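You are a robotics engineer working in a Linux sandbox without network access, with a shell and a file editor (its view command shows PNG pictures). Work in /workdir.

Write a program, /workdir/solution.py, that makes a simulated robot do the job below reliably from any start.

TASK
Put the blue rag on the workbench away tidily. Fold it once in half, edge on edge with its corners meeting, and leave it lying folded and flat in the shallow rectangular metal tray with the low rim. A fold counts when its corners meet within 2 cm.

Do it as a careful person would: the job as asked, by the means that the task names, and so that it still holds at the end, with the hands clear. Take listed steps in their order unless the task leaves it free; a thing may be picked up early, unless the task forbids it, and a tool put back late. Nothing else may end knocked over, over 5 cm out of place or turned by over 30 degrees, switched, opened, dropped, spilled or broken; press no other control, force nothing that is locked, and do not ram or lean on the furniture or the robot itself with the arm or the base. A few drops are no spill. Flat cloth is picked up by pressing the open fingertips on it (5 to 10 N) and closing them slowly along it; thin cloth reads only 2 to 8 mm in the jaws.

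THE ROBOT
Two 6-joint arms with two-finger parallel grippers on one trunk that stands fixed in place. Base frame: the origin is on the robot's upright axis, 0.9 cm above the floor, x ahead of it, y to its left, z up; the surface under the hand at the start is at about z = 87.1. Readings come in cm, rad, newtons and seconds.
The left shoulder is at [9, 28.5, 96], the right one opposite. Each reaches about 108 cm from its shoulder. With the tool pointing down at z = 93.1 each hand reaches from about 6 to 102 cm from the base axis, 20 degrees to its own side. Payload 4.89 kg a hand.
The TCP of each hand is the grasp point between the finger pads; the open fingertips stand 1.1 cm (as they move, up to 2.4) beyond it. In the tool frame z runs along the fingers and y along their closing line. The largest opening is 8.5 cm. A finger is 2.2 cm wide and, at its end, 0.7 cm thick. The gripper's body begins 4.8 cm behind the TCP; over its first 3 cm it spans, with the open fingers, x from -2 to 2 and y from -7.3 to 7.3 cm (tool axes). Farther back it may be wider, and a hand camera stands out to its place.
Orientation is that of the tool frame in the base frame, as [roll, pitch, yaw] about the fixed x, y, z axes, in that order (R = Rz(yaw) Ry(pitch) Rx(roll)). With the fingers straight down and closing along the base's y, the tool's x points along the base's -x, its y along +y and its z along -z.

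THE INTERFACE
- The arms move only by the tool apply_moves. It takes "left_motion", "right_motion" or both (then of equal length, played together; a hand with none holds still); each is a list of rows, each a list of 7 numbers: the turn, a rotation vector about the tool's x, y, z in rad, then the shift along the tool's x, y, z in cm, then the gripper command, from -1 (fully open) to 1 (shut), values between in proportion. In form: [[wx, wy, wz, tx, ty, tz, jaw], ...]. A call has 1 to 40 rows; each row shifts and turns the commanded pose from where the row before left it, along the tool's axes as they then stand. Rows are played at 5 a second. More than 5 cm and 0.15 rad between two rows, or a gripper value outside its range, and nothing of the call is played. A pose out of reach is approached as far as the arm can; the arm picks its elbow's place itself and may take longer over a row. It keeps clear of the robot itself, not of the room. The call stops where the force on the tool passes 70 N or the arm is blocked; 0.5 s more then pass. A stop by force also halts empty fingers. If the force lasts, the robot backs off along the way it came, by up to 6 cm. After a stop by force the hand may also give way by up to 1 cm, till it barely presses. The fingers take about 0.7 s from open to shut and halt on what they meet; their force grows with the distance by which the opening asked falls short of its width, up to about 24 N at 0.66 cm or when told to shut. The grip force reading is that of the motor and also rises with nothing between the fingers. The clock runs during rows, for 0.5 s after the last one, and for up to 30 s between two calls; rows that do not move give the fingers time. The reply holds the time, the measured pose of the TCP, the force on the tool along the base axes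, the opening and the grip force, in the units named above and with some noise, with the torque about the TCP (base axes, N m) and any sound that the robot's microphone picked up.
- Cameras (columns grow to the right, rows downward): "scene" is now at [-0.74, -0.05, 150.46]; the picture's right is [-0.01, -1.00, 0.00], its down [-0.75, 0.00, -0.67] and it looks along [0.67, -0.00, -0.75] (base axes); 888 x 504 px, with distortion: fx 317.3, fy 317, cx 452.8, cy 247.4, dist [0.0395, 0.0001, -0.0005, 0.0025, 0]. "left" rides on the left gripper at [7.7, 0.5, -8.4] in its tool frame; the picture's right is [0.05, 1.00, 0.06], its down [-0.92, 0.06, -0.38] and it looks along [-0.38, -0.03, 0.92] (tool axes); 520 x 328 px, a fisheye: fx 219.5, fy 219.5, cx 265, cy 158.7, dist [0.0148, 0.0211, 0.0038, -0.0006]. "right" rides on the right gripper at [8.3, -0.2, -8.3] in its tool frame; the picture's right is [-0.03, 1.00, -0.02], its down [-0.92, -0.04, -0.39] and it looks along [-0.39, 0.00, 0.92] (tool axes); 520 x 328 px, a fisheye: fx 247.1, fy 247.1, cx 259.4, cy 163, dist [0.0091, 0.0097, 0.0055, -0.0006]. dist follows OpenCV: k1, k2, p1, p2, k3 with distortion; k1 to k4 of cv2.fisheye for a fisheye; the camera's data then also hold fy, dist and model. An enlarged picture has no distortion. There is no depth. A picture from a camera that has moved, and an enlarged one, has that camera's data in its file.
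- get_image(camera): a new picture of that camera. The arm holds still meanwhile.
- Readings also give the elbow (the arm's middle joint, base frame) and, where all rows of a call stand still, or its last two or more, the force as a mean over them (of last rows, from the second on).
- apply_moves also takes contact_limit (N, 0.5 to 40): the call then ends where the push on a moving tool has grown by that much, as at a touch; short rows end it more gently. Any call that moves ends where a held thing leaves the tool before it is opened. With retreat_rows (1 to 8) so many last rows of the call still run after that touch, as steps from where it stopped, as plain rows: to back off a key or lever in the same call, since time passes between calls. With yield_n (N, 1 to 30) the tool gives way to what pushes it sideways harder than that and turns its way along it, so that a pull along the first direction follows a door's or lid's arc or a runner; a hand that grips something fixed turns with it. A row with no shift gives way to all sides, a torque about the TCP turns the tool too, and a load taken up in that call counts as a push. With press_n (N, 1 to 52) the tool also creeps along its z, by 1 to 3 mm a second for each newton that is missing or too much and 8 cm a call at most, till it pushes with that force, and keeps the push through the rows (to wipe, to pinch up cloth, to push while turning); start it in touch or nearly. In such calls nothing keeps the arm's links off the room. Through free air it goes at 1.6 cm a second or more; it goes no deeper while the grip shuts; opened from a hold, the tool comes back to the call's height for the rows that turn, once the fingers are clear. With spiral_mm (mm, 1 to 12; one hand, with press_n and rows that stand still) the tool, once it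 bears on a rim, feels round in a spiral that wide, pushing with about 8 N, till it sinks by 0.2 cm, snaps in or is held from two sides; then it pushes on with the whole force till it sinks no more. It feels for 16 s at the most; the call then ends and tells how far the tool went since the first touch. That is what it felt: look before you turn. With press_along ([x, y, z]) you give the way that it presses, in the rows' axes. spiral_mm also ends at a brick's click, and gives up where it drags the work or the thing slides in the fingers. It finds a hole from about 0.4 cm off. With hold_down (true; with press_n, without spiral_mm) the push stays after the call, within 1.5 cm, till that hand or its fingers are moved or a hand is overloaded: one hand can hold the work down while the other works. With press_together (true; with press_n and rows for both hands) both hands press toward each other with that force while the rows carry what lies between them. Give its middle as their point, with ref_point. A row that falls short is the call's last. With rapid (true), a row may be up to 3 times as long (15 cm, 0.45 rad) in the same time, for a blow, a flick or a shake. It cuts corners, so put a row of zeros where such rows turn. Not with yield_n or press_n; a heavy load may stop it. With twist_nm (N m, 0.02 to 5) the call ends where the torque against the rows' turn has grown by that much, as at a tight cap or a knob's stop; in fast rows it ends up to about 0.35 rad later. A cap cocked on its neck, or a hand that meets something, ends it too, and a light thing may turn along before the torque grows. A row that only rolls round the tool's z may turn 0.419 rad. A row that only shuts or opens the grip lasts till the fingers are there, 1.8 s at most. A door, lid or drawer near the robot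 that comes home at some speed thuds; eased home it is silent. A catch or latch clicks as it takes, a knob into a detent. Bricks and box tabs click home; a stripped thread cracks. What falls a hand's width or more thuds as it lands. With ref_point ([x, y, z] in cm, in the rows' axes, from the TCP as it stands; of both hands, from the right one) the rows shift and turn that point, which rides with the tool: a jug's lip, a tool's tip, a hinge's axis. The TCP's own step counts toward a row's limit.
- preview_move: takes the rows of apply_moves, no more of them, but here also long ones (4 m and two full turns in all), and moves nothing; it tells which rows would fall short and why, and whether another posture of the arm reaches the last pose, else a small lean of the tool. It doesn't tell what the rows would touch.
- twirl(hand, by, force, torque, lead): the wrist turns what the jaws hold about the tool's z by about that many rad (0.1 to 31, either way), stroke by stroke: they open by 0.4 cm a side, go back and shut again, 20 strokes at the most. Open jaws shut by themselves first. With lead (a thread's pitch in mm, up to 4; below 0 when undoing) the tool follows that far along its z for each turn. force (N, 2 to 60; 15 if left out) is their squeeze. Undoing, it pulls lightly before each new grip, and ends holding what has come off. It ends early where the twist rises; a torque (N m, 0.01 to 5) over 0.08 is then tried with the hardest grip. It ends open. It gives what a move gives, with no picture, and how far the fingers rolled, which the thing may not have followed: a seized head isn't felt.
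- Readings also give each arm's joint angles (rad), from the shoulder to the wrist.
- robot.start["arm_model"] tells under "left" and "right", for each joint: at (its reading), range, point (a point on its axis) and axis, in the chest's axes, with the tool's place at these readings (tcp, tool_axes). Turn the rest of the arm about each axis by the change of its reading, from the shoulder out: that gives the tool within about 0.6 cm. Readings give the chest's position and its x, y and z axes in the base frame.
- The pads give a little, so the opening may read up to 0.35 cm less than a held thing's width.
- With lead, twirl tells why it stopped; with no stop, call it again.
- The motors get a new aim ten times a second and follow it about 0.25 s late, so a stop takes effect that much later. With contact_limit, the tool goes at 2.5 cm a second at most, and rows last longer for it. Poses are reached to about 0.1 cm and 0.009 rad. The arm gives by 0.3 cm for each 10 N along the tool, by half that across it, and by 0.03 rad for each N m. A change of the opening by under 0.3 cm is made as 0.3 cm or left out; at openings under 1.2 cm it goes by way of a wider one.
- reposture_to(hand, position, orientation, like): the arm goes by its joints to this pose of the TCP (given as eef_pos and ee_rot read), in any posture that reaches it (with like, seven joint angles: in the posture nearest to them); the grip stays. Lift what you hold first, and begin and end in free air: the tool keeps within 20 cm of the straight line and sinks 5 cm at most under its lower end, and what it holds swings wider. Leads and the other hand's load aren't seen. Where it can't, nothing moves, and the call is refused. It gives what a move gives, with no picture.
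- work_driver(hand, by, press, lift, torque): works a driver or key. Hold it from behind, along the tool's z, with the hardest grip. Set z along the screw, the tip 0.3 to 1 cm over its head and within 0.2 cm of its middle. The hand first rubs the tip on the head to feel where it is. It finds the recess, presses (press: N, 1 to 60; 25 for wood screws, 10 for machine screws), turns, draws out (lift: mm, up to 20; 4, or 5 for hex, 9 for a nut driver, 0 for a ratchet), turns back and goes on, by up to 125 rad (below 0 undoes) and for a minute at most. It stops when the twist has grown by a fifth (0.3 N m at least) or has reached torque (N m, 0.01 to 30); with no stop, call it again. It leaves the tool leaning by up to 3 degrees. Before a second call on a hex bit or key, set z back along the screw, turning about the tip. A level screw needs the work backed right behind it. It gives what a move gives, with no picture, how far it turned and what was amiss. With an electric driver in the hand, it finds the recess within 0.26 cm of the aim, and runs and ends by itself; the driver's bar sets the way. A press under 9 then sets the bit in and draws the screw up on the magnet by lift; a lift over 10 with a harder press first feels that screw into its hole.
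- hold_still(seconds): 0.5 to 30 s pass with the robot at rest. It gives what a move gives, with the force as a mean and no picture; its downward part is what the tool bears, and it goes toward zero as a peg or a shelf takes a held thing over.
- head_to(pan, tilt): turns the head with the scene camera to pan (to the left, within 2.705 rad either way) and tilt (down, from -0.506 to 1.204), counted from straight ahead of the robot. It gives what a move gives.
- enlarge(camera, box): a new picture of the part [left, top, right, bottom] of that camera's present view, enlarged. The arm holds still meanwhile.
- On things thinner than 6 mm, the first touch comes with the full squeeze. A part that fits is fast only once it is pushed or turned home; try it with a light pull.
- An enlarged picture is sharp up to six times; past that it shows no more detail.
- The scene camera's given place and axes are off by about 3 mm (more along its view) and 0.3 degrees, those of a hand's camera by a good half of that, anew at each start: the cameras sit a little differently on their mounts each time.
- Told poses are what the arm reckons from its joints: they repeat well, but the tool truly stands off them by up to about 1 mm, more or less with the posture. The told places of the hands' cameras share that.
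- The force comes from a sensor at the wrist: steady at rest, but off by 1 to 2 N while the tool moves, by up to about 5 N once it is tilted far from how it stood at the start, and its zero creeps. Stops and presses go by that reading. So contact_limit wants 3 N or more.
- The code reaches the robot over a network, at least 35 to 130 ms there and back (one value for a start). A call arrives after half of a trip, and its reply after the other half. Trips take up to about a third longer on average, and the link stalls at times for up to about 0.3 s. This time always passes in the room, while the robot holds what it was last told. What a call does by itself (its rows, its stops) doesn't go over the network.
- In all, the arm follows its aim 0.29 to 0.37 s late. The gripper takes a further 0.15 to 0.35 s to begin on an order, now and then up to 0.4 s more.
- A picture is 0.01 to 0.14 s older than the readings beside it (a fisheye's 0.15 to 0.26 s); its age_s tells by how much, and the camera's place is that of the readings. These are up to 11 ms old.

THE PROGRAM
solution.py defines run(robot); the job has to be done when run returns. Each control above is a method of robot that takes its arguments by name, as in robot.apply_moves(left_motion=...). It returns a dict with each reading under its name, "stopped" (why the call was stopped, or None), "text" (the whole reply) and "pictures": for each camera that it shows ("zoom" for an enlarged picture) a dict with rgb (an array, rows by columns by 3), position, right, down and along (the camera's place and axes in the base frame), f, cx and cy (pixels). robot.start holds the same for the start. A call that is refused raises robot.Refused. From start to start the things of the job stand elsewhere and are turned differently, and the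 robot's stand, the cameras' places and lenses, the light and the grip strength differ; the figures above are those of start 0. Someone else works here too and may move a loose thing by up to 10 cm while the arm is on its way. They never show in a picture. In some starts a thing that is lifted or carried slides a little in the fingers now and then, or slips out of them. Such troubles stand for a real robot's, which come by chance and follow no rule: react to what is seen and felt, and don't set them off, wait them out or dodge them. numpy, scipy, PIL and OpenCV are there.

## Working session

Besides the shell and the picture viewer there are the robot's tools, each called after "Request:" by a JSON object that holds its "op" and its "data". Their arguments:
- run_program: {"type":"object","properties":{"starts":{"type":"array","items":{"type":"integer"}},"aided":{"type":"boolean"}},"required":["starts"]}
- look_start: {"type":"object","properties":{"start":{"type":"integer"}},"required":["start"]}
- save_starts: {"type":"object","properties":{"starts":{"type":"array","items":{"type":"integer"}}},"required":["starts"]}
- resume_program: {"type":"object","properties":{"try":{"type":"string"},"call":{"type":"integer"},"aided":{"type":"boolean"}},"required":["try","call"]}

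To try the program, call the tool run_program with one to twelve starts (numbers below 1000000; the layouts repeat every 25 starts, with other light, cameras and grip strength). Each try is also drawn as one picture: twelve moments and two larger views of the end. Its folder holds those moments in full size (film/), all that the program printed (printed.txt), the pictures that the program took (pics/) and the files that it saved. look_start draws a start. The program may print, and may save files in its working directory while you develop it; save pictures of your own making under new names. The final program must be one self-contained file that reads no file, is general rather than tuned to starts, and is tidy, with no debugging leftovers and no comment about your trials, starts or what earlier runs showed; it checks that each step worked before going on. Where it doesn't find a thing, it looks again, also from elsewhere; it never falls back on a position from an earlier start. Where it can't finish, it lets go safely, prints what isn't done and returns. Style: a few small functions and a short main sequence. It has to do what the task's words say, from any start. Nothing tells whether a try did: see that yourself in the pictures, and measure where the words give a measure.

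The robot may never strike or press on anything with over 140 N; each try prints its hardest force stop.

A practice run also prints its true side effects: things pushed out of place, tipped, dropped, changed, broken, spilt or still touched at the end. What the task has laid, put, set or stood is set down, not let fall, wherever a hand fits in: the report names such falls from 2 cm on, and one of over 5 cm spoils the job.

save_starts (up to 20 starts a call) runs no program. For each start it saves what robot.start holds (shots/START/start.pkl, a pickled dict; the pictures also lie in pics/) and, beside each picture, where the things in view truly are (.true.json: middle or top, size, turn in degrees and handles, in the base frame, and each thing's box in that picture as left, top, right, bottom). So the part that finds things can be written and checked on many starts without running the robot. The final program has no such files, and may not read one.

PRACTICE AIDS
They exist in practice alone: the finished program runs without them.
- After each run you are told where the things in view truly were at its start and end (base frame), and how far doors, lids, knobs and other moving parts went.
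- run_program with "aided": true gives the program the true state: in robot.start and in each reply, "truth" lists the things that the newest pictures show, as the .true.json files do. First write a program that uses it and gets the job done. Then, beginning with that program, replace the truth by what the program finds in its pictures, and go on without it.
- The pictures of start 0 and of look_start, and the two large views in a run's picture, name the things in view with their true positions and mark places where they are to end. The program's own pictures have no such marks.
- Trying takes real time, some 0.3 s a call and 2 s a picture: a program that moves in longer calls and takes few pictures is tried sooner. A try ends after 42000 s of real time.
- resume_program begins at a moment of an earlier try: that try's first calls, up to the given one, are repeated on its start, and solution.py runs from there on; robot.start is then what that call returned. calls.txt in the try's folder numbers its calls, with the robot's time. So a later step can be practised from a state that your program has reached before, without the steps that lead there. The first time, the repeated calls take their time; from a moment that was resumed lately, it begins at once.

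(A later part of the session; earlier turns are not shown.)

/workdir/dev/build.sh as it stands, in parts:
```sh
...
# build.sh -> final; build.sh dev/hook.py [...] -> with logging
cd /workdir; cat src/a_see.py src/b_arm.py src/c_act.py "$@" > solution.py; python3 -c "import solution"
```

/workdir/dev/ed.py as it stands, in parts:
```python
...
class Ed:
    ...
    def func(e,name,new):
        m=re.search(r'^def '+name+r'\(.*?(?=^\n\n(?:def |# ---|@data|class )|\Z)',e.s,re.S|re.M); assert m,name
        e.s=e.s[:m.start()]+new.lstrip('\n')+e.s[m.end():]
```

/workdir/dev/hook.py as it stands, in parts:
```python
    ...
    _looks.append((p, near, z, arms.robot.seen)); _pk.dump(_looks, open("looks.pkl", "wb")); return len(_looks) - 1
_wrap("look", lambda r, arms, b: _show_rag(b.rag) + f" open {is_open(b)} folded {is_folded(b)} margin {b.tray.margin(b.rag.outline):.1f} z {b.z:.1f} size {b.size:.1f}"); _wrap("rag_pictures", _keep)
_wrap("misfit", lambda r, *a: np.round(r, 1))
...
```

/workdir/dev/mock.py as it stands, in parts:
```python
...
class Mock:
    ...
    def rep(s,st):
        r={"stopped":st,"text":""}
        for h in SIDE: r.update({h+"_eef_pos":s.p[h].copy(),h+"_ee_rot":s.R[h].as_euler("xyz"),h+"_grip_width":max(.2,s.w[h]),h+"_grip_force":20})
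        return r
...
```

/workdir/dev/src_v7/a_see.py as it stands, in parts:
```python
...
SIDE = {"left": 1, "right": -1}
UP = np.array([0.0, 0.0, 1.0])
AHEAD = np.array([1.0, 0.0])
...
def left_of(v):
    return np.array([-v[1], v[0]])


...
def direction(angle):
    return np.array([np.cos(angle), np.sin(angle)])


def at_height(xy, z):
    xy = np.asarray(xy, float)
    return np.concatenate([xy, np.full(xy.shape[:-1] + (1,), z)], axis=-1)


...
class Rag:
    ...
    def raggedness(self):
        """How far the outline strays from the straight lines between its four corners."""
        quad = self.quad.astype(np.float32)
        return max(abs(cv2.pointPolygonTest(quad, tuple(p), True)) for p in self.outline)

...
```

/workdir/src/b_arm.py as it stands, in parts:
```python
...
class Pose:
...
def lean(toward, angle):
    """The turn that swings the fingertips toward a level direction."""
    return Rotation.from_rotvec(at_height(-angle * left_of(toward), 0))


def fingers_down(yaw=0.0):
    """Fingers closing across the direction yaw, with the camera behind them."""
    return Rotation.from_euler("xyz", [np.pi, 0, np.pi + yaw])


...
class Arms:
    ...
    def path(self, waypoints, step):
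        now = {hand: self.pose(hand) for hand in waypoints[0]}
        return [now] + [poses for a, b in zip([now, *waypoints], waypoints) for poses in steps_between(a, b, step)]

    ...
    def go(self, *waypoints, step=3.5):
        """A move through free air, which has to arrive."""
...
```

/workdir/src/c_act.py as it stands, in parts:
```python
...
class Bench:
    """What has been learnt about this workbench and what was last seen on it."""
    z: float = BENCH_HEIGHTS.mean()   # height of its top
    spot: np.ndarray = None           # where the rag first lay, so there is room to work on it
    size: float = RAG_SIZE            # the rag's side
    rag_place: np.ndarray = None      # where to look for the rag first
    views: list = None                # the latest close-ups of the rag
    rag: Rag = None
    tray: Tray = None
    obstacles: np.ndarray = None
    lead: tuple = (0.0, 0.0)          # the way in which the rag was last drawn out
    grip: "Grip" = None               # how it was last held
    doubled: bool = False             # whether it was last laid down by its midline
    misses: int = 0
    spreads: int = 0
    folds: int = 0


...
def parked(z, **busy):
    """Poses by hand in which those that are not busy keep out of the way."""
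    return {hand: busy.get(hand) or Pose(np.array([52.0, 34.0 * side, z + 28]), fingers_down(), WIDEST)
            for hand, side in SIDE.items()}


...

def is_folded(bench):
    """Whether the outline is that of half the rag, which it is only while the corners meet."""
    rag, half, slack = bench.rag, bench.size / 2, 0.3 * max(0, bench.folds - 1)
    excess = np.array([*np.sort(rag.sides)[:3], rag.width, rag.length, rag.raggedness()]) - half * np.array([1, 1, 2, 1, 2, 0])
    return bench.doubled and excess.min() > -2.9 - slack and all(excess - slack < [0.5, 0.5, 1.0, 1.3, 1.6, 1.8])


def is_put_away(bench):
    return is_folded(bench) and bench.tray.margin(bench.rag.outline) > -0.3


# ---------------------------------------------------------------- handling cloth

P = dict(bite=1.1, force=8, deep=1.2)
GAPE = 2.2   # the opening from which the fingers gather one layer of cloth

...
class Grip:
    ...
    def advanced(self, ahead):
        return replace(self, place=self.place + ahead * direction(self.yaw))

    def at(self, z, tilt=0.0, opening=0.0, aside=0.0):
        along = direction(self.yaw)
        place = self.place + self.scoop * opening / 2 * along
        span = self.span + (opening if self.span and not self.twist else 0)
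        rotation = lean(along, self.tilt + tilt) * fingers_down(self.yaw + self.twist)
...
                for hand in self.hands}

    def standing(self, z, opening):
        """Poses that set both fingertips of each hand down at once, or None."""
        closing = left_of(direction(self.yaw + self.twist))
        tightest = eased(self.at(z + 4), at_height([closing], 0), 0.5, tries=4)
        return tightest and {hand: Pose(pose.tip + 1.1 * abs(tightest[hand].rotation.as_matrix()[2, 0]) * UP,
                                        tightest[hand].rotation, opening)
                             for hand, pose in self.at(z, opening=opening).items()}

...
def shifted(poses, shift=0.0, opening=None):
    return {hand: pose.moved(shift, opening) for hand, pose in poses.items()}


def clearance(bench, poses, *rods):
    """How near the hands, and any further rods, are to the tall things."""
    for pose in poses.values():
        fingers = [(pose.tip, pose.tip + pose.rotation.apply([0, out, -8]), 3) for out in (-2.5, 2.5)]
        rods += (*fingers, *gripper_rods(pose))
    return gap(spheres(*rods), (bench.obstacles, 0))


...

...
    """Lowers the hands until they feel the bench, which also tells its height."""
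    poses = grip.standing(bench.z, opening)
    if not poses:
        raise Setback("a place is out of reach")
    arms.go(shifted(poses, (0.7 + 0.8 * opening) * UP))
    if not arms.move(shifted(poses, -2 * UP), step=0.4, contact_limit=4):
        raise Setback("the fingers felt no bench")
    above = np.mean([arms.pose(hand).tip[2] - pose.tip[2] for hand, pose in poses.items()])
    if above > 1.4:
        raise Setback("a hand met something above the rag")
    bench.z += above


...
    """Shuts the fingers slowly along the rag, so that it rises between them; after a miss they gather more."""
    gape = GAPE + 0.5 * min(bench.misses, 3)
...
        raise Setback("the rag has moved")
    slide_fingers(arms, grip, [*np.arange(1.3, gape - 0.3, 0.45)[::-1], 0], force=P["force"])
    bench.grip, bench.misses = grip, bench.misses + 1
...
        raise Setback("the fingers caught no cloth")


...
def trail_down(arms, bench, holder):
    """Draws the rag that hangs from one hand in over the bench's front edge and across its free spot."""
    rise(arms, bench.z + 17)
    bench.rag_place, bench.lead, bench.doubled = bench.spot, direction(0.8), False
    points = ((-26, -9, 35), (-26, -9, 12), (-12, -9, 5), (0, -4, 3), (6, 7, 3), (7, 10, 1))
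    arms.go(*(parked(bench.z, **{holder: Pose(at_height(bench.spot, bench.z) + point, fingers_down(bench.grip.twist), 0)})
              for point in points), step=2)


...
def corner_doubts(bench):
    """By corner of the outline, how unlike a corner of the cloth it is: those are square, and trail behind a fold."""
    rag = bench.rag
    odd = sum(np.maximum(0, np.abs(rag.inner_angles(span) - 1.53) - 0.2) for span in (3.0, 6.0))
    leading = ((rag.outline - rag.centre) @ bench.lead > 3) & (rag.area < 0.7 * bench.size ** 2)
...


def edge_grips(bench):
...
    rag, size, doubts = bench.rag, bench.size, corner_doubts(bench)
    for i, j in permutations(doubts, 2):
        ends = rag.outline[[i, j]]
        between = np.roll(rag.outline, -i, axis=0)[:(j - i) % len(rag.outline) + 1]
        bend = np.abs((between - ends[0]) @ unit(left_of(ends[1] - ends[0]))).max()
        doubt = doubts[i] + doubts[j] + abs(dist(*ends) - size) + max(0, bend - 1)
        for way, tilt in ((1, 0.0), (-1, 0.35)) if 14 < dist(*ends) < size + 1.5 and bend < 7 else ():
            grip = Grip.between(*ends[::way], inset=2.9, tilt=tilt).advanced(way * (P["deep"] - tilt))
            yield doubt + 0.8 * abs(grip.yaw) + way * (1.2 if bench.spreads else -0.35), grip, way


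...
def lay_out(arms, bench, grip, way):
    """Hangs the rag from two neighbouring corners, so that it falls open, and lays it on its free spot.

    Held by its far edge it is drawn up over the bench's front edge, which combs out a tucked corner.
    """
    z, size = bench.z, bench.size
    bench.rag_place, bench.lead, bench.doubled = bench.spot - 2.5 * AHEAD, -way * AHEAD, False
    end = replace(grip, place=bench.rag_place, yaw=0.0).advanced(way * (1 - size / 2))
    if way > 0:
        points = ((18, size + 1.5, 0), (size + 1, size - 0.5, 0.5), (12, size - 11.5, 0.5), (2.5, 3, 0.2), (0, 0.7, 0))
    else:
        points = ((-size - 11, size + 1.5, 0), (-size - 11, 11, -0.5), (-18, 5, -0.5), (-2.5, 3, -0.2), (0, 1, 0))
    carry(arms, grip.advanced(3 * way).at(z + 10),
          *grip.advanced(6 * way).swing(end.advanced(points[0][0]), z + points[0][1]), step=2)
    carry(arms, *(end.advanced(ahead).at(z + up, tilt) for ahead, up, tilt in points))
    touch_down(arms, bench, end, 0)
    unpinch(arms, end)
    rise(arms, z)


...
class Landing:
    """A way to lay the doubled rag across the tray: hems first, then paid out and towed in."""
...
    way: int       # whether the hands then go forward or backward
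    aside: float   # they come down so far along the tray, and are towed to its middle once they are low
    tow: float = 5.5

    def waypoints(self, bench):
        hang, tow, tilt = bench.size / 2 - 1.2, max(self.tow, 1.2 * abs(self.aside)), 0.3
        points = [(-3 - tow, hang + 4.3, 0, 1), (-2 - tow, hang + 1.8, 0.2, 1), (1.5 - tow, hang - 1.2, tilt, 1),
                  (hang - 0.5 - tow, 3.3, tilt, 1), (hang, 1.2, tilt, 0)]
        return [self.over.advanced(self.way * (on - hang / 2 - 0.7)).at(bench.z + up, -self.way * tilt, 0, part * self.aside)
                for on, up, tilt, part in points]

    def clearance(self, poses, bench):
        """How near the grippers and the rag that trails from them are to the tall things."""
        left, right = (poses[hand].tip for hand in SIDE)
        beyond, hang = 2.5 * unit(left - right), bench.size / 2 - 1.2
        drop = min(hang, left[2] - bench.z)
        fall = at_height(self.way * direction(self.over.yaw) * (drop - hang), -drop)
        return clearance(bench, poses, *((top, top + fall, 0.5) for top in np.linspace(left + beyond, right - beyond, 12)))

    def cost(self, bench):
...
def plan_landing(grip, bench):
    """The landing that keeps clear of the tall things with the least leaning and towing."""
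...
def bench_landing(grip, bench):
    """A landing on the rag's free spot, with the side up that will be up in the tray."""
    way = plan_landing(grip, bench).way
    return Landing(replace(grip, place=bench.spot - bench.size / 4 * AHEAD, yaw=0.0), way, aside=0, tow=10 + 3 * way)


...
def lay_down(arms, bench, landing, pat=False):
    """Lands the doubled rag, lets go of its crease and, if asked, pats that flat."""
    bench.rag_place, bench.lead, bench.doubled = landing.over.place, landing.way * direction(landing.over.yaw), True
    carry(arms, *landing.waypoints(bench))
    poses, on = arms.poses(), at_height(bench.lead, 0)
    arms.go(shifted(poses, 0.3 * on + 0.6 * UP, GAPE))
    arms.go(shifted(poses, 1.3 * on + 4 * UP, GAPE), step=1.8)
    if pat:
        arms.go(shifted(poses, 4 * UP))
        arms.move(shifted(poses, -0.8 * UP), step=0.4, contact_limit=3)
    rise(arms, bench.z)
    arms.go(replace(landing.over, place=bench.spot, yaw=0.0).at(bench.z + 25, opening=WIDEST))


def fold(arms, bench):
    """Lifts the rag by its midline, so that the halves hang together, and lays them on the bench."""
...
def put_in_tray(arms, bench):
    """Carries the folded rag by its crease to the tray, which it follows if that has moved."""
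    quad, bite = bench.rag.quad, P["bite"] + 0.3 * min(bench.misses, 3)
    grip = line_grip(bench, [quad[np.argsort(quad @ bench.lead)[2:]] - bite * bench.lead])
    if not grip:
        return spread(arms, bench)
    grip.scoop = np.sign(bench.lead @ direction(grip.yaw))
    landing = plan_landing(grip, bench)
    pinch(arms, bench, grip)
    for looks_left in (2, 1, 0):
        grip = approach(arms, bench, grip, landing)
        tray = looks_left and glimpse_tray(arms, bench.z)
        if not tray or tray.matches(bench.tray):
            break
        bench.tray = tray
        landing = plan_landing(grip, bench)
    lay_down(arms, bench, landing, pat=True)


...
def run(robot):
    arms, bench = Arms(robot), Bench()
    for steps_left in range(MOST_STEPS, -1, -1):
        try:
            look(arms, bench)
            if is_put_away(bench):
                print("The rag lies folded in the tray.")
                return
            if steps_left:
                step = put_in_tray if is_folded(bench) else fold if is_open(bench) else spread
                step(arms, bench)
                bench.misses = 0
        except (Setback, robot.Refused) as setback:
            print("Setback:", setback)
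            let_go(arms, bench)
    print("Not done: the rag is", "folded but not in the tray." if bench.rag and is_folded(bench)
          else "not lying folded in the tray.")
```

View /workdir/dev/s.png

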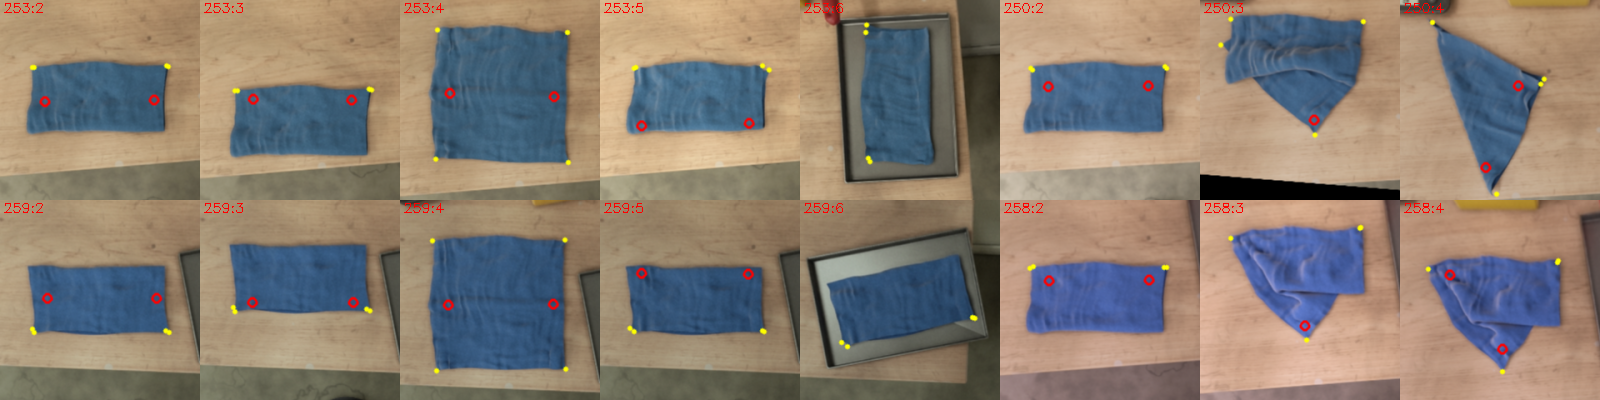

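```bash
cd /workdir
python3 - <<'E'
import sys; sys.path.insert(0,'dev'); from ed import Ed
with Ed('src/c_act.py') as e:
    e.rep('P = dict(bite=1.1, force=8, deep=1.2)\n','')
    e.rep('P["deep"]','1.2'); e.rep('P["force"]','8'); e.rep('P["bite"]','1.1')
    e.rep('''    misses: int = 0
    spreads: int = 0
''','''    pinches: int = 0                  # since a step last went through
    spreads: int = 0                  # since the last fold
''')
    e.rep('bench.misses','bench.pinches',0)
    e.func('is_folded','''
def is_folded(bench):
    """Whether the outline is that of half the rag, which it outgrows as the corners part."""
    if not bench.doubled:
        return False
    rag, size = bench.rag, bench.size
    shortest, short, long, _ = np.sort(rag.sides)
    too_large = max(short - size / 2 - 0.5, rag.width - size / 2 - 1.3, rag.length - size - 1.6)
    too_small = max(size / 2 - shortest, size - long) - 2.8
    return max(too_large, too_small, rag.raggedness() - 1.8) < 0.2 * min(bench.folds - 1, 2)
''')
    e.rep('''if bench.rag and is_folded(bench)''','if is_folded(bench)')
    e.rep('''    """By corner of the outline, how unlike a corner of the cloth it is: those are square, and trail behind a fold."""''',
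'''    """How unlike the cloth's own corners each corner of the outline is: those are square, and trail."""''')
    e.rep('''        return clearance(bench, poses, *((top, top + fall, 0.5) for top in np.linspace(left + beyond, right - beyond, 12)))
''','''        crease = np.linspace(left + beyond, right - beyond, 12)
        return clearance(bench, poses, *((top, top + fall, 0.5) for top in crease))
''')
    e.rep('''        return [self.over.advanced(self.way * (on - hang / 2 - 0.7)).at(bench.z + up, -self.way * tilt, 0, part * self.aside)
                for on, up, tilt, part in points]''','''        hems = self.over.advanced(-self.way * (hang / 2 + 0.7))
        return [hems.advanced(self.way * on).at(bench.z + up, -self.way * tilt, aside=part * self.aside)
                for on, up, tilt, part in points]''')
    e.rep('''    """A way to lay the doubled rag across the tray: hems first, then paid out and towed in."""
    over: Grip     # above the tray's middle''','''    """A way to lay the doubled rag down: hems first, then paid out and towed into place."""
    over: Grip     # above the middle of that place''')
    e.rep('''# they come down so far along the tray, and are towed to its middle once they are low''','''# they come down so far to one side, and draw in once they are low''')
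    e.rep('''        span = self.span + (opening if self.span and not self.twist else 0)
        rotation = lean(along, self.tilt + tilt) * fingers_down(self.yaw + self.twist)
        return {hand: Pose(at_height(place + (aside + SIDE[hand] * span / 2) * left_of(along), z), rotation, opening)
                for hand in self.hands}''','''        out = (self.span + (opening if self.span and not self.twist else 0)) / 2 * left_of(along)
        rotation = lean(along, self.tilt + tilt) * fingers_down(self.yaw + self.twist)
        return {hand: Pose(at_height(place + SIDE[hand] * out, z), rotation, opening) for hand in self.hands}''')
    e.rep('place = self.place + self.scoop * opening / 2 * along','place = self.place + self.scoop * opening / 2 * along + aside * left_of(along)')
    e.rep('''    points = ((-26, -9, 35), (-26, -9, 12), (-12, -9, 5), (0, -4, 3), (6, 7, 3), (7, 10, 1))
    arms.go(*(parked(bench.z, **{holder: Pose(at_height(bench.spot, bench.z) + point, fingers_down(bench.grip.twist), 0)})
              for point in points), step=2)
''','''    route = at_height(bench.spot, bench.z) + [[-26, -9, 35], [-26, -9, 12], [-12, -9, 5], [0, -4, 3], [7, 10, 1]]
    rotation = fingers_down(bench.grip.twist)
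    arms.go(*(parked(bench.z, **{holder: Pose(tip, rotation, 0)}) for tip in route), step=2)
''')
    e.rep('''    bench.rag_place, bench.lead, bench.doubled = landing.over.place, landing.way * direction(landing.over.yaw), True
''','''    bench.rag_place, bench.doubled = landing.over.place, True
    bench.lead = landing.way * direction(landing.over.yaw)
''')
    e.rep('''        points = ((18, size + 1.5, 0), (size + 1, size - 0.5, 0.5), (12, size - 11.5, 0.5), (2.5, 3, 0.2), (0, 0.7, 0))
''','''        points = ((18, size + 1.5, 0), (size + 1, size - 0.5, 0.5), (12, size - 11.5, 0.5),
                  (2.5, 3, 0.2), (0, 0.7, 0))
''')
    e.rep('''(-18, 5, -0.5), (-2.5, 3, -0.2), (0, 1, 0))''','''(-18, 5, -0.5),
                  (-2.5, 3, -0.2), (0, 1, 0))''')
E
dev/build.sh dev/hook.py && python3 dev/dry.py | sed 's/.*\]//' ; awk 'length>116{print FILENAME": "FNR": "length}' src/*.py; sed -n '/^def pinch/,$p' src/c_act.py | sed -n '1,60p'
```

```text
 ok yaw 1.52 way -1 aside 6.0 cost 1.03 t1.7 514 -0.1 0.5 6.2
 ok yaw 1.38 way -1 aside 6.0 cost 0.96 t1.8 485 -0.0 0.5 6.2
 ok yaw 1.62 way -1 aside 4.5 cost 0.88 t1.8 517 -0.1 0.5 6.6
 ok yaw 1.69 way -1 aside 4.5 cost 1.16 t2.1 489 -0.2 0.5 7.4
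 ok yaw -0.17 way 1 aside 0.0 cost 0.49 t1.6 498 -0.2 0.5 5.6
 ok yaw 0.28 way 1 aside 0.0 cost 0.48 t1.7 499 -0.2 0.52 6.1
 ok yaw 1.62 way -1 aside 1.5 cost 0.69 t1.9 498 -0.2 0.5 6.8
 ok yaw 1.69 way -1 aside 3.0 cost 1.14 t1.8 521 -0.2 0.61 6.8
 ok yaw 1.40 way -1 aside 4.5 cost 1.09 t2.0 493 -0.1 0.5 6.9
 ok yaw 1.75 way -1 aside 4.5 cost 0.98 t2.2 518 -0.3 0.56 8.1
 ok yaw 1.17 way -1 aside 0.0 cost 0.21 t1.2 525 -0.2 0.46 4.7
src/c_act.py: 401: 117
def pinch(arms, bench, grip):
    """Shuts the fingers slowly along the rag, so that it rises between them; after a miss they gather more."""
    gape = GAPE + 0.5 * min(bench.pinches, 3)
    arms.go(parked(bench.z, **shifted(grip.standing(bench.z, gape), 18 * UP)))
    touch_down(arms, bench, grip, gape)
    if max(misfit(arms.picture(hand), bench.rag, bench.z) for hand in grip.hands) > 12:
        raise Setback("the rag has moved")
    slide_fingers(arms, grip, [*np.arange(1.3, gape - 0.3, 0.45)[::-1], 0], force=8)
    bench.grip, bench.pinches = grip, bench.pinches + 1
    if not all(map(arms.holds, grip.hands)):
        raise Setback("the fingers caught no cloth")


def unpinch(arms, grip):
    """Opens the fingers along the bench, which smooths the gathered cloth out again."""
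    slide_fingers(arms, grip, np.arange(1.3, GAPE + 1.3, 0.5), force=5)


def carry(arms, *waypoints, step=1.3):
    arms.go(*waypoints, step=step)
    if not all(map(arms.holds, SIDE)):
        raise Setback("the rag slipped out")


def rise(arms, z):
    arms.go({hand: pose.moved(max(0, z + 18 - pose.tip[2]) * UP) for hand, pose in arms.poses().items()}, step=2.5)


def trail_down(arms, bench, holder):
    """Draws the rag that hangs from one hand in over the bench's front edge and across its free spot."""
    rise(arms, bench.z + 17)
    bench.rag_place, bench.lead, bench.doubled = bench.spot, direction(0.8), False
    route = at_height(bench.spot, bench.z) + [[-26, -9, 35], [-26, -9, 12], [-12, -9, 5], [0, -4, 3], [7, 10, 1]]
    rotation = fingers_down(bench.grip.twist)
    arms.go(*(parked(bench.z, **{holder: Pose(tip, rotation, 0)}) for tip in route), step=2)


def let_go(arms, bench):
    """Sets the rag down, if it hangs from a hand, and lifts the open hands clear."""
    holders = [hand for hand in SIDE if arms.holds(hand) and arms.pose(hand).tip[2] > bench.z + 4]
    with suppress(Setback):
        if holders:
            trail_down(arms, bench, holders[0])
    with suppress(Setback):
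        arms.move(shifted(arms.poses(), 0.7 * UP, opening=3.0))
        rise(arms, bench.z)


# ---------------------------------------------------------------- spreading

def corner_doubts(bench):
    """How unlike the cloth's own corners each corner of the outline is: those are square, and trail."""
    rag = bench.rag
    odd = sum(np.maximum(0, np.abs(rag.inner_angles(span) - 1.53) - 0.2) for span in (3.0, 6.0))
    leading = ((rag.outline - rag.centre) @ bench.lead > 3) & (rag.area < 0.7 * bench.size ** 2)
    return {k: 5 * (odd[k] + leading[k]) for k in rag.corners}


def edge_grips(bench):
    """Grips at two corners that may be the ends of one edge: (doubt, grip, way to the rag's body)."""
```

```bash
cd /workdir && python3 - <<'E'
import sys; sys.path.insert(0,'dev'); from ed import Ed
with Ed('src/c_act.py') as e:
    e.rep('''def touch_down(arms, bench, grip, opening):
    """Lowers the hands until they feel the bench, which also tells its height."""''','''def touch_down(arms, bench, grip, opening, heights):
    """Lowers the hands by way of these heights until they feel the bench, which also tells its height."""''')
    e.rep('''    arms.go(shifted(poses, (0.7 + 0.8 * opening) * UP))
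''','''    for height in heights:
        arms.go(parked(bench.z, **shifted(poses, height * UP)))
''')
    e.rep('''    arms.go(parked(bench.z, **shifted(grip.standing(bench.z, gape), 18 * UP)))
    touch_down(arms, bench, grip, gape)
''','''    touch_down(arms, bench, grip, gape, heights=(18, gape + 0.3))
''')
    e.rep('touch_down(arms, bench, end, 0)','touch_down(arms, bench, end, 0, heights=(0.7,))')
    e.rep('''    way = plan_landing(grip, bench).way
    return Landing(replace(grip, place=bench.spot - bench.size / 4 * AHEAD, yaw=0.0), way, aside=0, tow=10 + 3 * way)
''','''    over = replace(grip, place=bench.spot - bench.size / 4 * AHEAD, yaw=0.0)
    way = plan_landing(grip, bench).way
    return Landing(over, way, aside=0, tow=13 if way > 0 else 7)
''')
E
dev/build.sh dev/hook.py && python3 dev/dry.py | sed 's/.*\]//' | cut -c1-4 | tr '\n' ' '; rm -rf dev/src_v8; cp -r src dev/src_v8
```

```text
 ok   ok   ok   ok   ok   ok   ok   ok   ok   ok   ok  
```

Request:
{"op": "run_program", "data": {"starts": [275,201,277,278,279,280,281,282,283,285,286,287], "aided": true}}

```text
start 275: the program ran to its end; ended at 100 s after 65 calls; force stops 0; side effects: none; picture: runs/026_start275/film.png
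truly, at the start (base frame, cm): blue rag middle [72.2, 10.3, 87.1], its own corners [[61.4, -3.4, 87.1], [85.2, -0.8, 87.2], [82.7, 23.3, 87.1], [58.9, 20.6, 87.2]], 100% lying open; hatch lid pan top [75.8, -22.5, 87.2], turned -3.0 degrees; rough welded bracket middle [59.8, 48.4, 87.7], turned 4.0 degrees; hatch lid pan middle [75.8, -22.5, 87.9], turned -3.0 degrees; sander switch middle [77.8, 54.8, 91.3], turned to -0.0 degrees (shut 0.0, open 36.0); rough welded bracket middle [66.5, 67.4, 87.7], turned 44.0 degrees; sanding disc middle [88.3, 56.2, 99.6], turned to 0.0 degrees (shut 0.0, open 360.0); parts scale tare button middle [89.2, 21.2, 89.0], slid to -0.0 (shut 0.0, open 0.2)
truly, at the end (base frame, cm): blue rag middle [75.8, -22.8, 87.7], its own corners [[88.7, -17.3, 87.6], [88.0, -17.3, 87.7], [63.9, -17.0, 87.6], [64.5, -16.8, 87.5]], 52% lying open; hatch lid pan top [75.8, -22.5, 87.2], turned -3.0 degrees; hatch lid pan middle [75.8, -22.5, 87.9], turned -3.0 degrees; hand brush middle [99.7, -14.1, 90.9], turned 7.0 degrees; parts bin middle [100.4, 1.1, 93.3], turned -90.0 degrees
truly, parts that move: sander switch turns from 0 (shut) to 36 (open) degrees: -0 at the start, -0 to -0 on the way, -0 at the end; sanding disc turns from 0 (shut) to 360 (open) degrees: 0 at the start, 0 to 0 on the way, 0 at the end; parts scale tare button slides from 0 (shut) to 2 (open) mm: -0 at the start, -0 to -0 on the way, -0 at the end; right workbench drawer slides from 0 (shut) to 385 (open) mm: 0 at the start, 0 to 0 on the way, 0 at the end
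The rag lies folded in the tray.

start 201: the program ran to its end; ended at 99 s after 66 calls; force stops 0; side effects: none; picture: runs/026_start201/film.png
truly, at the start (base frame, cm): blue rag middle [73.1, -4.6, 88.0], its own corners [[60.1, -16.3, 88.0], [83.9, -17.7, 88.0], [85.6, 6.4, 88.0], [61.7, 7.8, 88.1]], 100% lying open; hatch lid pan top [70.7, -35.1, 88.1], turned -10.0 degrees; rough welded bracket middle [66.9, 36.2, 88.6], turned -19.0 degrees; rough welded bracket middle [77.5, 45.0, 88.6], turned 5.0 degrees; sander switch middle [86.2, 38.3, 92.2], turned to -0.0 degrees (shut 0.0, open 36.0); hatch lid pan middle [70.7, -35.1, 88.7], turned -10.0 degrees; sanding disc middle [96.8, 37.9, 100.4], turned to 0.0 degrees (shut 0.0, open 360.0); parts scale tare button middle [98.2, 0.2, 89.8], slid to -0.0 (shut 0.0, open 0.2)
truly, at the end (base frame, cm): blue rag middle [70.2, -35.1, 88.5], its own corners [[84.0, -31.8, 88.4], [83.0, -31.6, 88.6], [59.2, -27.7, 88.4], [60.2, -27.4, 88.4]], 52% lying open; hatch lid pan top [70.7, -35.1, 88.1], turned -10.0 degrees; hatch lid pan middle [70.7, -35.1, 88.7], turned -10.0 degrees; hand brush middle [96.2, -31.0, 91.8], turned -2.0 degrees
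truly, parts that move: sander switch turns from 0 (shut) to 36 (open) degrees: -0 at the start, -0 to -0 on the way, -0 at the end; sanding disc turns from 0 (shut) to 360 (open) degrees: 0 at the start, 0 to 0 on the way, 0 at the end; parts scale tare button slides from 0 (shut) to 2 (open) mm: -0 at the start, -0 to -0 on the way, -0 at the end; right workbench drawer slides from 0 (shut) to 385 (open) mm: 0 at the start, 0 to 0 on the way, 0 at the end
The rag lies folded in the tray.

start 277: the program ran to its end; ended at 144 s after 86 calls; force stops 0; side effects: none; picture: runs/026_start277/film.png
truly, at the start (base frame, cm): blue rag middle [72.5, 2.1, 88.4], its own corners [[61.8, -9.9, 88.3], [85.6, -8.1, 88.3], [73.9, -0.9, 88.8], [61.1, 14.2, 88.3]], 80% lying open; hatch lid pan top [74.3, -24.0, 88.3], turned -11.0 degrees; rough welded bracket middle [71.9, 42.2, 88.8], turned -20.0 degrees; hatch lid pan middle [74.3, -24.0, 89.0], turned -11.0 degrees; rough welded bracket middle [63.0, 53.7, 88.8], turned -31.0 degrees; sander switch middle [80.1, 47.5, 92.4], turned to -0.0 degrees (shut 0.0, open 36.0); sanding disc middle [90.7, 48.6, 100.7], turned to 0.0 degrees (shut 0.0, open 360.0); parts scale tare button middle [93.2, 21.9, 90.1], slid to -0.0 (shut 0.0, open 0.2)
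truly, at the end (base frame, cm): blue rag middle [74.2, -23.7, 88.8], its own corners [[87.8, -20.5, 88.7], [87.1, -20.4, 89.1], [63.5, -16.1, 88.7], [64.5, -16.0, 88.7]], 52% lying open; hatch lid pan top [74.3, -24.0, 88.3], turned -11.0 degrees; hatch lid pan middle [74.3, -24.0, 89.0], turned -11.0 degrees; hand brush middle [99.4, -14.0, 92.1], turned 6.0 degrees
truly, parts that move: sander switch turns from 0 (shut) to 36 (open) degrees: -0 at the start, -0 to -0 on the way, -0 at the end; sanding disc turns from 0 (shut) to 360 (open) degrees: 0 at the start, 0 to 0 on the way, 0 at the end; parts scale tare button slides from 0 (shut) to 2 (open) mm: -0 at the start, -0 to -0 on the way, -0 at the end; right workbench drawer slides from 0 (shut) to 385 (open) mm: 0 at the start, 0 to 0 on the way, 0 at the end
The rag lies folded in the tray.

start 278: the program ran to its end; ended at 93 s after 65 calls; force stops 0; side effects: none; picture: runs/026_start278/film.png
truly, at the start (base frame, cm): blue rag middle [74.3, 13.7, 89.0], its own corners [[63.7, -0.2, 89.0], [87.4, 2.9, 89.1], [84.5, 26.9, 89.0], [60.8, 23.7, 89.1]], 100% lying open; hatch lid pan top [78.0, -17.4, 89.1], turned 3.0 degrees; rough welded bracket middle [67.9, 53.4, 89.6], turned -12.0 degrees; hatch lid pan middle [78.0, -17.4, 89.8], turned 3.0 degrees; sander switch middle [79.0, 58.3, 93.2], turned to -0.0 degrees (shut 0.0, open 36.0); sanding disc middle [89.4, 59.9, 101.5], turned to 0.0 degrees (shut 0.0, open 360.0); rough welded bracket middle [66.8, 67.5, 89.6], turned 13.0 degrees
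truly, at the end (base frame, cm): blue rag middle [78.0, -17.2, 89.6], its own corners [[90.5, -11.0, 89.5], [89.9, -10.9, 89.6], [65.8, -12.0, 89.5], [66.4, -11.9, 89.4]], 52% lying open; hatch lid pan top [78.0, -17.4, 89.1], turned 3.0 degrees; hatch lid pan middle [78.0, -17.4, 89.8], turned 3.0 degrees; hand brush middle [102.0, -7.4, 92.8], turned 9.0 degrees
truly, parts that move: sander switch turns from 0 (shut) to 36 (open) degrees: -0 at the start, -0 to -0 on the way, -0 at the end; sanding disc turns from 0 (shut) to 360 (open) degrees: 0 at the start, 0 to 0 on the way, 0 at the end; parts scale tare button slides from 0 (shut) to 2 (open) mm: -0 at the start, -0 to -0 on the way, -0 at the end; right workbench drawer slides from 0 (shut) to 385 (open) mm: 0 at the start, 0 to 0 on the way, 0 at the end
The rag lies folded in the tray.

start 279: the program ran to its end; ended at 136 s after 86 calls; force stops 0; side effects: none; picture: runs/026_start279/film.png
truly, at the start (base frame, cm): blue rag middle [73.4, -2.1, 87.8], its own corners [[62.1, -14.3, 87.5], [80.1, -15.7, 87.5], [85.8, 7.6, 87.5], [62.2, 9.9, 87.6]], 92% lying open; hatch lid pan top [75.2, -28.2, 87.6], turned 7.0 degrees; hatch lid pan middle [75.2, -28.2, 88.3], turned 7.0 degrees; rough welded bracket middle [74.3, 38.4, 88.1], turned 31.0 degrees; sander switch middle [83.9, 42.2, 91.7], turned to -0.0 degrees (shut 0.0, open 36.0); rough welded bracket middle [66.3, 55.1, 88.1], turned -12.0 degrees; parts scale tare button middle [92.6, 20.9, 89.4], slid to -0.0 (shut 0.0, open 0.2); sanding disc middle [94.4, 42.6, 100.0], turned to 0.0 degrees (shut 0.0, open 360.0)
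truly, at the end (base frame, cm): blue rag middle [74.9, -28.0, 88.2], its own corners [[86.7, -20.9, 88.4], [86.2, -21.0, 88.8], [62.7, -23.8, 88.1], [63.1, -23.6, 88.0]], 51% lying open; hatch lid pan top [75.2, -28.2, 87.6], turned 7.0 degrees; hatch lid pan middle [75.2, -28.2, 88.3], turned 7.0 degrees; hand brush middle [99.5, -20.5, 91.3], turned 2.0 degrees
truly, parts that move: sander switch turns from 0 (shut) to 36 (open) degrees: -0 at the start, -0 to -0 on the way, -0 at the end; parts scale tare button slides from 0 (shut) to 2 (open) mm: -0 at the start, -0 to -0 on the way, -0 at the end; sanding disc turns from 0 (shut) to 360 (open) degrees: 0 at the start, 0 to 0 on the way, 0 at the end; right workbench drawer slides from 0 (shut) to 385 (open) mm: 0 at the start, 0 to 0 on the way, 0 at the end
The rag lies folded in the tray.

start 280: the program ran to its end; ended at 157 s after 99 calls; force stops 0; side effects: none; picture: runs/026_start280/film.png
truly, at the start (base frame, cm): blue rag middle [75.7, 1.4, 88.6], its own corners [[65.4, -12.8, 88.5], [77.9, 4.0, 89.5], [87.2, 12.9, 88.5], [63.4, 11.3, 88.6]], 85% lying open; hatch lid pan top [68.8, -31.9, 88.6], turned 80.0 degrees; rough welded bracket middle [70.3, 39.2, 89.1], turned 55.0 degrees; hatch lid pan middle [68.8, -31.9, 89.2], turned 80.0 degrees; sander switch middle [83.6, 44.9, 92.7], turned to -0.0 degrees (shut 0.0, open 36.0); rough welded bracket middle [65.8, 56.3, 89.1], turned 47.0 degrees; sanding disc middle [94.1, 45.9, 100.9], turned to 0.0 degrees (shut 0.0, open 360.0); parts scale tare button middle [98.4, 7.8, 90.3], slid to -0.0 (shut 0.0, open 0.2)
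truly, at the end (base frame, cm): blue rag middle [67.9, -32.1, 89.1], its own corners [[60.3, -43.8, 89.1], [59.9, -42.5, 89.3], [64.9, -20.3, 88.9], [64.3, -21.1, 89.4]], 51% lying open; hatch lid pan top [68.8, -31.8, 88.6], turned 80.0 degrees; hatch lid pan middle [68.8, -31.8, 89.2], turned 80.0 degrees
truly, parts that move: sander switch turns from 0 (shut) to 36 (open) degrees: -0 at the start, -0 to -0 on the way, -0 at the end; sanding disc turns from 0 (shut) to 360 (open) degrees: 0 at the start, 0 to 0 on the way, 0 at the end; parts scale tare button slides from 0 (shut) to 2 (open) mm: -0 at the start, -0 to -0 on the way, -0 at the end; right workbench drawer slides from 0 (shut) to 385 (open) mm: 0 at the start, 0 to 0 on the way, 0 at the end
Setback: the rag slipped out
Setback: the fingers caught no cloth
The rag lies folded in the tray.

start 281: the program ran to its end; ended at 111 s after 70 calls; force stops 0; side effects: none; picture: runs/026_start281/film.png
truly, at the start (base frame, cm): blue rag middle [79.9, -0.1, 89.0], its own corners [[67.8, -12.8, 89.0], [91.7, -12.3, 89.1], [91.5, 11.8, 89.0], [67.6, 11.4, 89.1]], 100% lying open; hatch lid pan top [76.0, -33.2, 89.1], turned -74.0 degrees; rough welded bracket middle [75.8, 39.1, 89.6], turned 35.0 degrees; rough welded bracket middle [74.8, 56.7, 89.6], turned -11.0 degrees; sander switch middle [89.6, 43.6, 93.2], turned to -0.0 degrees (shut 0.0, open 36.0); hatch lid pan middle [76.0, -33.2, 89.8], turned -74.0 degrees
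truly, at the end (base frame, cm): blue rag middle [75.8, -33.9, 89.6], its own corners [[73.8, -47.9, 89.5], [73.6, -47.0, 89.4], [67.6, -23.6, 89.7], [66.8, -24.8, 89.8]], 53% lying open; hatch lid pan top [76.0, -33.2, 89.1], turned -74.0 degrees; hatch lid pan middle [76.0, -33.2, 89.8], turned -74.0 degrees; hand brush middle [104.9, -28.0, 92.8], turned 2.0 degrees
truly, parts that move: sander switch turns from 0 (shut) to 36 (open) degrees: -0 at the start, -0 to -0 on the way, -0 at the end; parts scale tare button slides from 0 (shut) to 2 (open) mm: -0 at the start, -0 to -0 on the way, -0 at the end; sanding disc turns from 0 (shut) to 360 (open) degrees: 0 at the start, 0 to 0 on the way, 0 at the end; right workbench drawer slides from 0 (shut) to 385 (open) mm: 0 at the start, 0 to 0 on the way, 0 at the end
The rag lies folded in the tray.

start 282: the program ran to its end; ended at 131 s after 86 calls; force stops 0; side effects: none; picture: runs/026_start282/film.png
truly, at the start (base frame, cm): blue rag middle [75.0, 11.3, 87.4], its own corners [[64.6, -1.9, 87.3], [88.3, 1.5, 87.3], [79.4, 11.0, 87.5], [62.5, 22.2, 87.4]], 86% lying open; hatch lid pan top [77.2, -22.4, 87.4], turned 3.0 degrees; rough welded bracket middle [66.4, 53.8, 87.8], turned 42.0 degrees; hatch lid pan middle [77.2, -22.4, 88.0], turned 3.0 degrees; sander switch middle [78.2, 56.6, 91.5], turned to -0.0 degrees (shut 0.0, open 36.0); rough welded bracket middle [61.5, 67.8, 87.8], turned -33.0 degrees
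truly, at the end (base frame, cm): blue rag middle [76.9, -21.7, 87.9], its own corners [[89.3, -15.4, 88.1], [88.4, -15.2, 88.2], [64.6, -17.0, 88.1], [65.6, -16.4, 87.7]], 52% lying open; hatch lid pan top [77.2, -22.4, 87.4], turned 3.0 degrees; hatch lid pan middle [77.2, -22.4, 88.0], turned 3.0 degrees; hand brush middle [103.4, -11.9, 91.1], turned 10.0 degrees
truly, parts that move: sander switch turns from 0 (shut) to 36 (open) degrees: -0 at the start, -0 to -0 on the way, -0 at the end; sanding disc turns from 0 (shut) to 360 (open) degrees: 0 at the start, 0 to 0 on the way, 0 at the end; parts scale tare button slides from 0 (shut) to 2 (open) mm: -0 at the start, -0 to -0 on the way, -0 at the end; right workbench drawer slides from 0 (shut) to 385 (open) mm: 0 at the start, 0 to 0 on the way, 0 at the end
The rag lies folded in the tray.

start 283: the program ran to its end; ended at 107 s after 70 calls; force stops 0; side effects: none; picture: runs/026_start283/film.png
truly, at the start (base frame, cm): blue rag middle [78.8, 13.6, 88.1], its own corners [[68.2, -0.4, 88.1], [91.9, 2.7, 88.1], [89.0, 26.7, 88.1], [65.3, 23.7, 88.2]], 100% lying open; hatch lid pan top [83.1, -13.7, 88.2], turned 10.0 degrees; rough welded bracket middle [70.8, 51.0, 88.7], turned 75.0 degrees; hatch lid pan middle [83.1, -13.7, 88.8], turned 10.0 degrees; rough welded bracket middle [70.4, 67.2, 88.7], turned 46.0 degrees
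truly, at the end (base frame, cm): blue rag middle [82.6, -13.5, 88.6], its own corners [[94.4, -5.6, 88.5], [93.6, -6.1, 88.7], [69.8, -10.1, 88.5], [70.6, -9.6, 88.5]], 52% lying open; hatch lid pan top [83.1, -13.7, 88.2], turned 10.0 degrees; hatch lid pan middle [83.1, -13.7, 88.8], turned 10.0 degrees; hand brush middle [106.1, -3.5, 91.9], turned 8.0 degrees
truly, parts that move: sanding disc turns from 0 (shut) to 360 (open) degrees: 0 at the start, 0 to 0 on the way, 0 at the end; parts scale tare button slides from 0 (shut) to 2 (open) mm: -0 at the start, -0 to -0 on the way, -0 at the end; sander switch turns from 0 (shut) to 36 (open) degrees: -0 at the start, -0 to -0 on the way, -0 at the end; right workbench drawer slides from 0 (shut) to 385 (open) mm: 0 at the start, 0 to 0 on the way, 0 at the end
The rag lies folded in the tray.

start 285: the program ran to its end; ended at 142 s after 86 calls; force stops 0; side effects: none; picture: runs/026_start285/film.png
truly, at the start (base frame, cm): blue rag middle [79.9, 8.3, 87.8], its own corners [[71.1, -7.0, 87.5], [93.9, 0.4, 87.5], [86.4, 23.1, 87.5], [67.3, 16.8, 87.6]], 93% lying open; hatch lid pan top [84.1, -25.2, 87.6], turned 7.0 degrees; rough welded bracket middle [67.1, 45.3, 88.1], turned 48.0 degrees; rough welded bracket middle [74.6, 56.7, 88.1], turned -14.0 degrees; sander switch middle [85.2, 50.5, 91.7], turned to -0.0 degrees (shut 0.0, open 36.0); hatch lid pan middle [84.1, -25.2, 88.2], turned 7.0 degrees; sanding disc middle [95.7, 52.1, 100.0], turned to 0.0 degrees (shut 0.0, open 360.0)
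truly, at the end (base frame, cm): blue rag middle [84.0, -24.7, 88.1], its own corners [[96.1, -17.7, 88.3], [95.1, -17.7, 88.5], [71.4, -20.5, 88.2], [72.5, -20.1, 87.9]], 52% lying open; hatch lid pan top [84.1, -25.2, 87.6], turned 7.0 degrees; hatch lid pan middle [84.1, -25.2, 88.2], turned 7.0 degrees; hand brush middle [108.1, -17.1, 91.3], turned 8.0 degrees
truly, parts that move: sander switch turns from 0 (shut) to 36 (open) degrees: -0 at the start, -0 to -0 on the way, -0 at the end; sanding disc turns from 0 (shut) to 360 (open) degrees: 0 at the start, 0 to 0 on the way, 0 at the end; parts scale tare button slides from 0 (shut) to 2 (open) mm: -0 at the start, -0 to -0 on the way, -0 at the end; right workbench drawer slides from 0 (shut) to 385 (open) mm: 0 at the start, 0 to 0 on the way, 0 at the end
The rag lies folded in the tray.

start 286: the program ran to its end; ended at 108 s after 65 calls; force stops 0; side effects: none; picture: runs/026_start286/film.png
truly, at the start (base frame, cm): blue rag middle [77.1, -0.1, 88.1], its own corners [[64.6, -12.4, 88.1], [88.5, -12.8, 88.1], [89.1, 11.4, 88.1], [65.2, 11.8, 88.1]], 100% lying open; hatch lid pan top [74.4, -27.7, 88.2], turned 6.0 degrees; rough welded bracket middle [71.5, 41.4, 88.6], turned -2.0 degrees; hatch lid pan middle [74.4, -27.7, 88.8], turned 6.0 degrees; sander switch middle [88.3, 43.2, 92.3], turned to -0.0 degrees (shut 0.0, open 36.0); rough welded bracket middle [78.5, 58.7, 88.6], turned -6.0 degrees; sanding disc middle [98.9, 43.3, 100.5], turned to 0.0 degrees (shut 0.0, open 360.0); parts scale tare button middle [98.9, 15.9, 89.9], slid to -0.0 (shut 0.0, open 0.2)
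truly, at the end (base frame, cm): blue rag middle [74.1, -27.5, 88.6], its own corners [[86.0, -20.6, 88.5], [85.8, -20.5, 88.6], [61.8, -22.6, 88.5], [62.0, -23.5, 88.5]], 53% lying open; hatch lid pan top [74.4, -27.7, 88.2], turned 6.0 degrees; hatch lid pan middle [74.4, -27.7, 88.8], turned 6.0 degrees; hand brush middle [101.7, -19.8, 91.9], turned 0.0 degrees
truly, parts that move: sander switch turns from 0 (shut) to 36 (open) degrees: -0 at the start, -0 to -0 on the way, -0 at the end; sanding disc turns from 0 (shut) to 360 (open) degrees: 0 at the start, 0 to 0 on the way, 0 at the end; parts scale tare button slides from 0 (shut) to 2 (open) mm: -0 at the start, -0 to -0 on the way, -0 at the end; right workbench drawer slides from 0 (shut) to 385 (open) mm: 0 at the start, 0 to 0 on the way, 0 at the end
The rag lies folded in the tray.

start 287: the program ran to its end; ended at 157 s after 96 calls; force stops 0; side effects: none; picture: runs/026_start287/film.png
truly, at the start (base frame, cm): blue rag middle [78.7, 1.1, 87.6], its own corners [[66.2, -11.0, 87.5], [90.1, -11.3, 87.5], [90.2, 12.8, 87.5], [71.7, 6.4, 88.1]], 98% lying open; hatch lid pan top [68.2, -28.3, 87.5], turned -23.0 degrees; hatch lid pan middle [68.2, -28.3, 88.2], turned -23.0 degrees; rough welded bracket middle [77.3, 45.8, 88.0], turned 22.0 degrees
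truly, at the end (base frame, cm): blue rag middle [68.2, -28.3, 88.0], its own corners [[82.1, -28.0, 87.9], [81.2, -27.6, 88.0], [59.6, -18.7, 88.2], [60.0, -18.5, 88.1]], 52% lying open; hatch lid pan top [68.2, -28.3, 87.5], turned -23.0 degrees; hatch lid pan middle [68.2, -28.3, 88.2], turned -23.0 degrees
truly, parts that move: sanding disc turns from 0 (shut) to 360 (open) degrees: 0 at the start, 0 to 0 on the way, 0 at the end; sander switch turns from 0 (shut) to 36 (open) degrees: -0 at the start, -0 to -0 on the way, -0 at the end; parts scale tare button slides from 0 (shut) to 2 (open) mm: -0 at the start, -0 to -0 on the way, -0 at the end; right workbench drawer slides from 0 (shut) to 385 (open) mm: 0 at the start, 0 to 0 on the way, 0 at the end
The rag lies folded in the tray.
```

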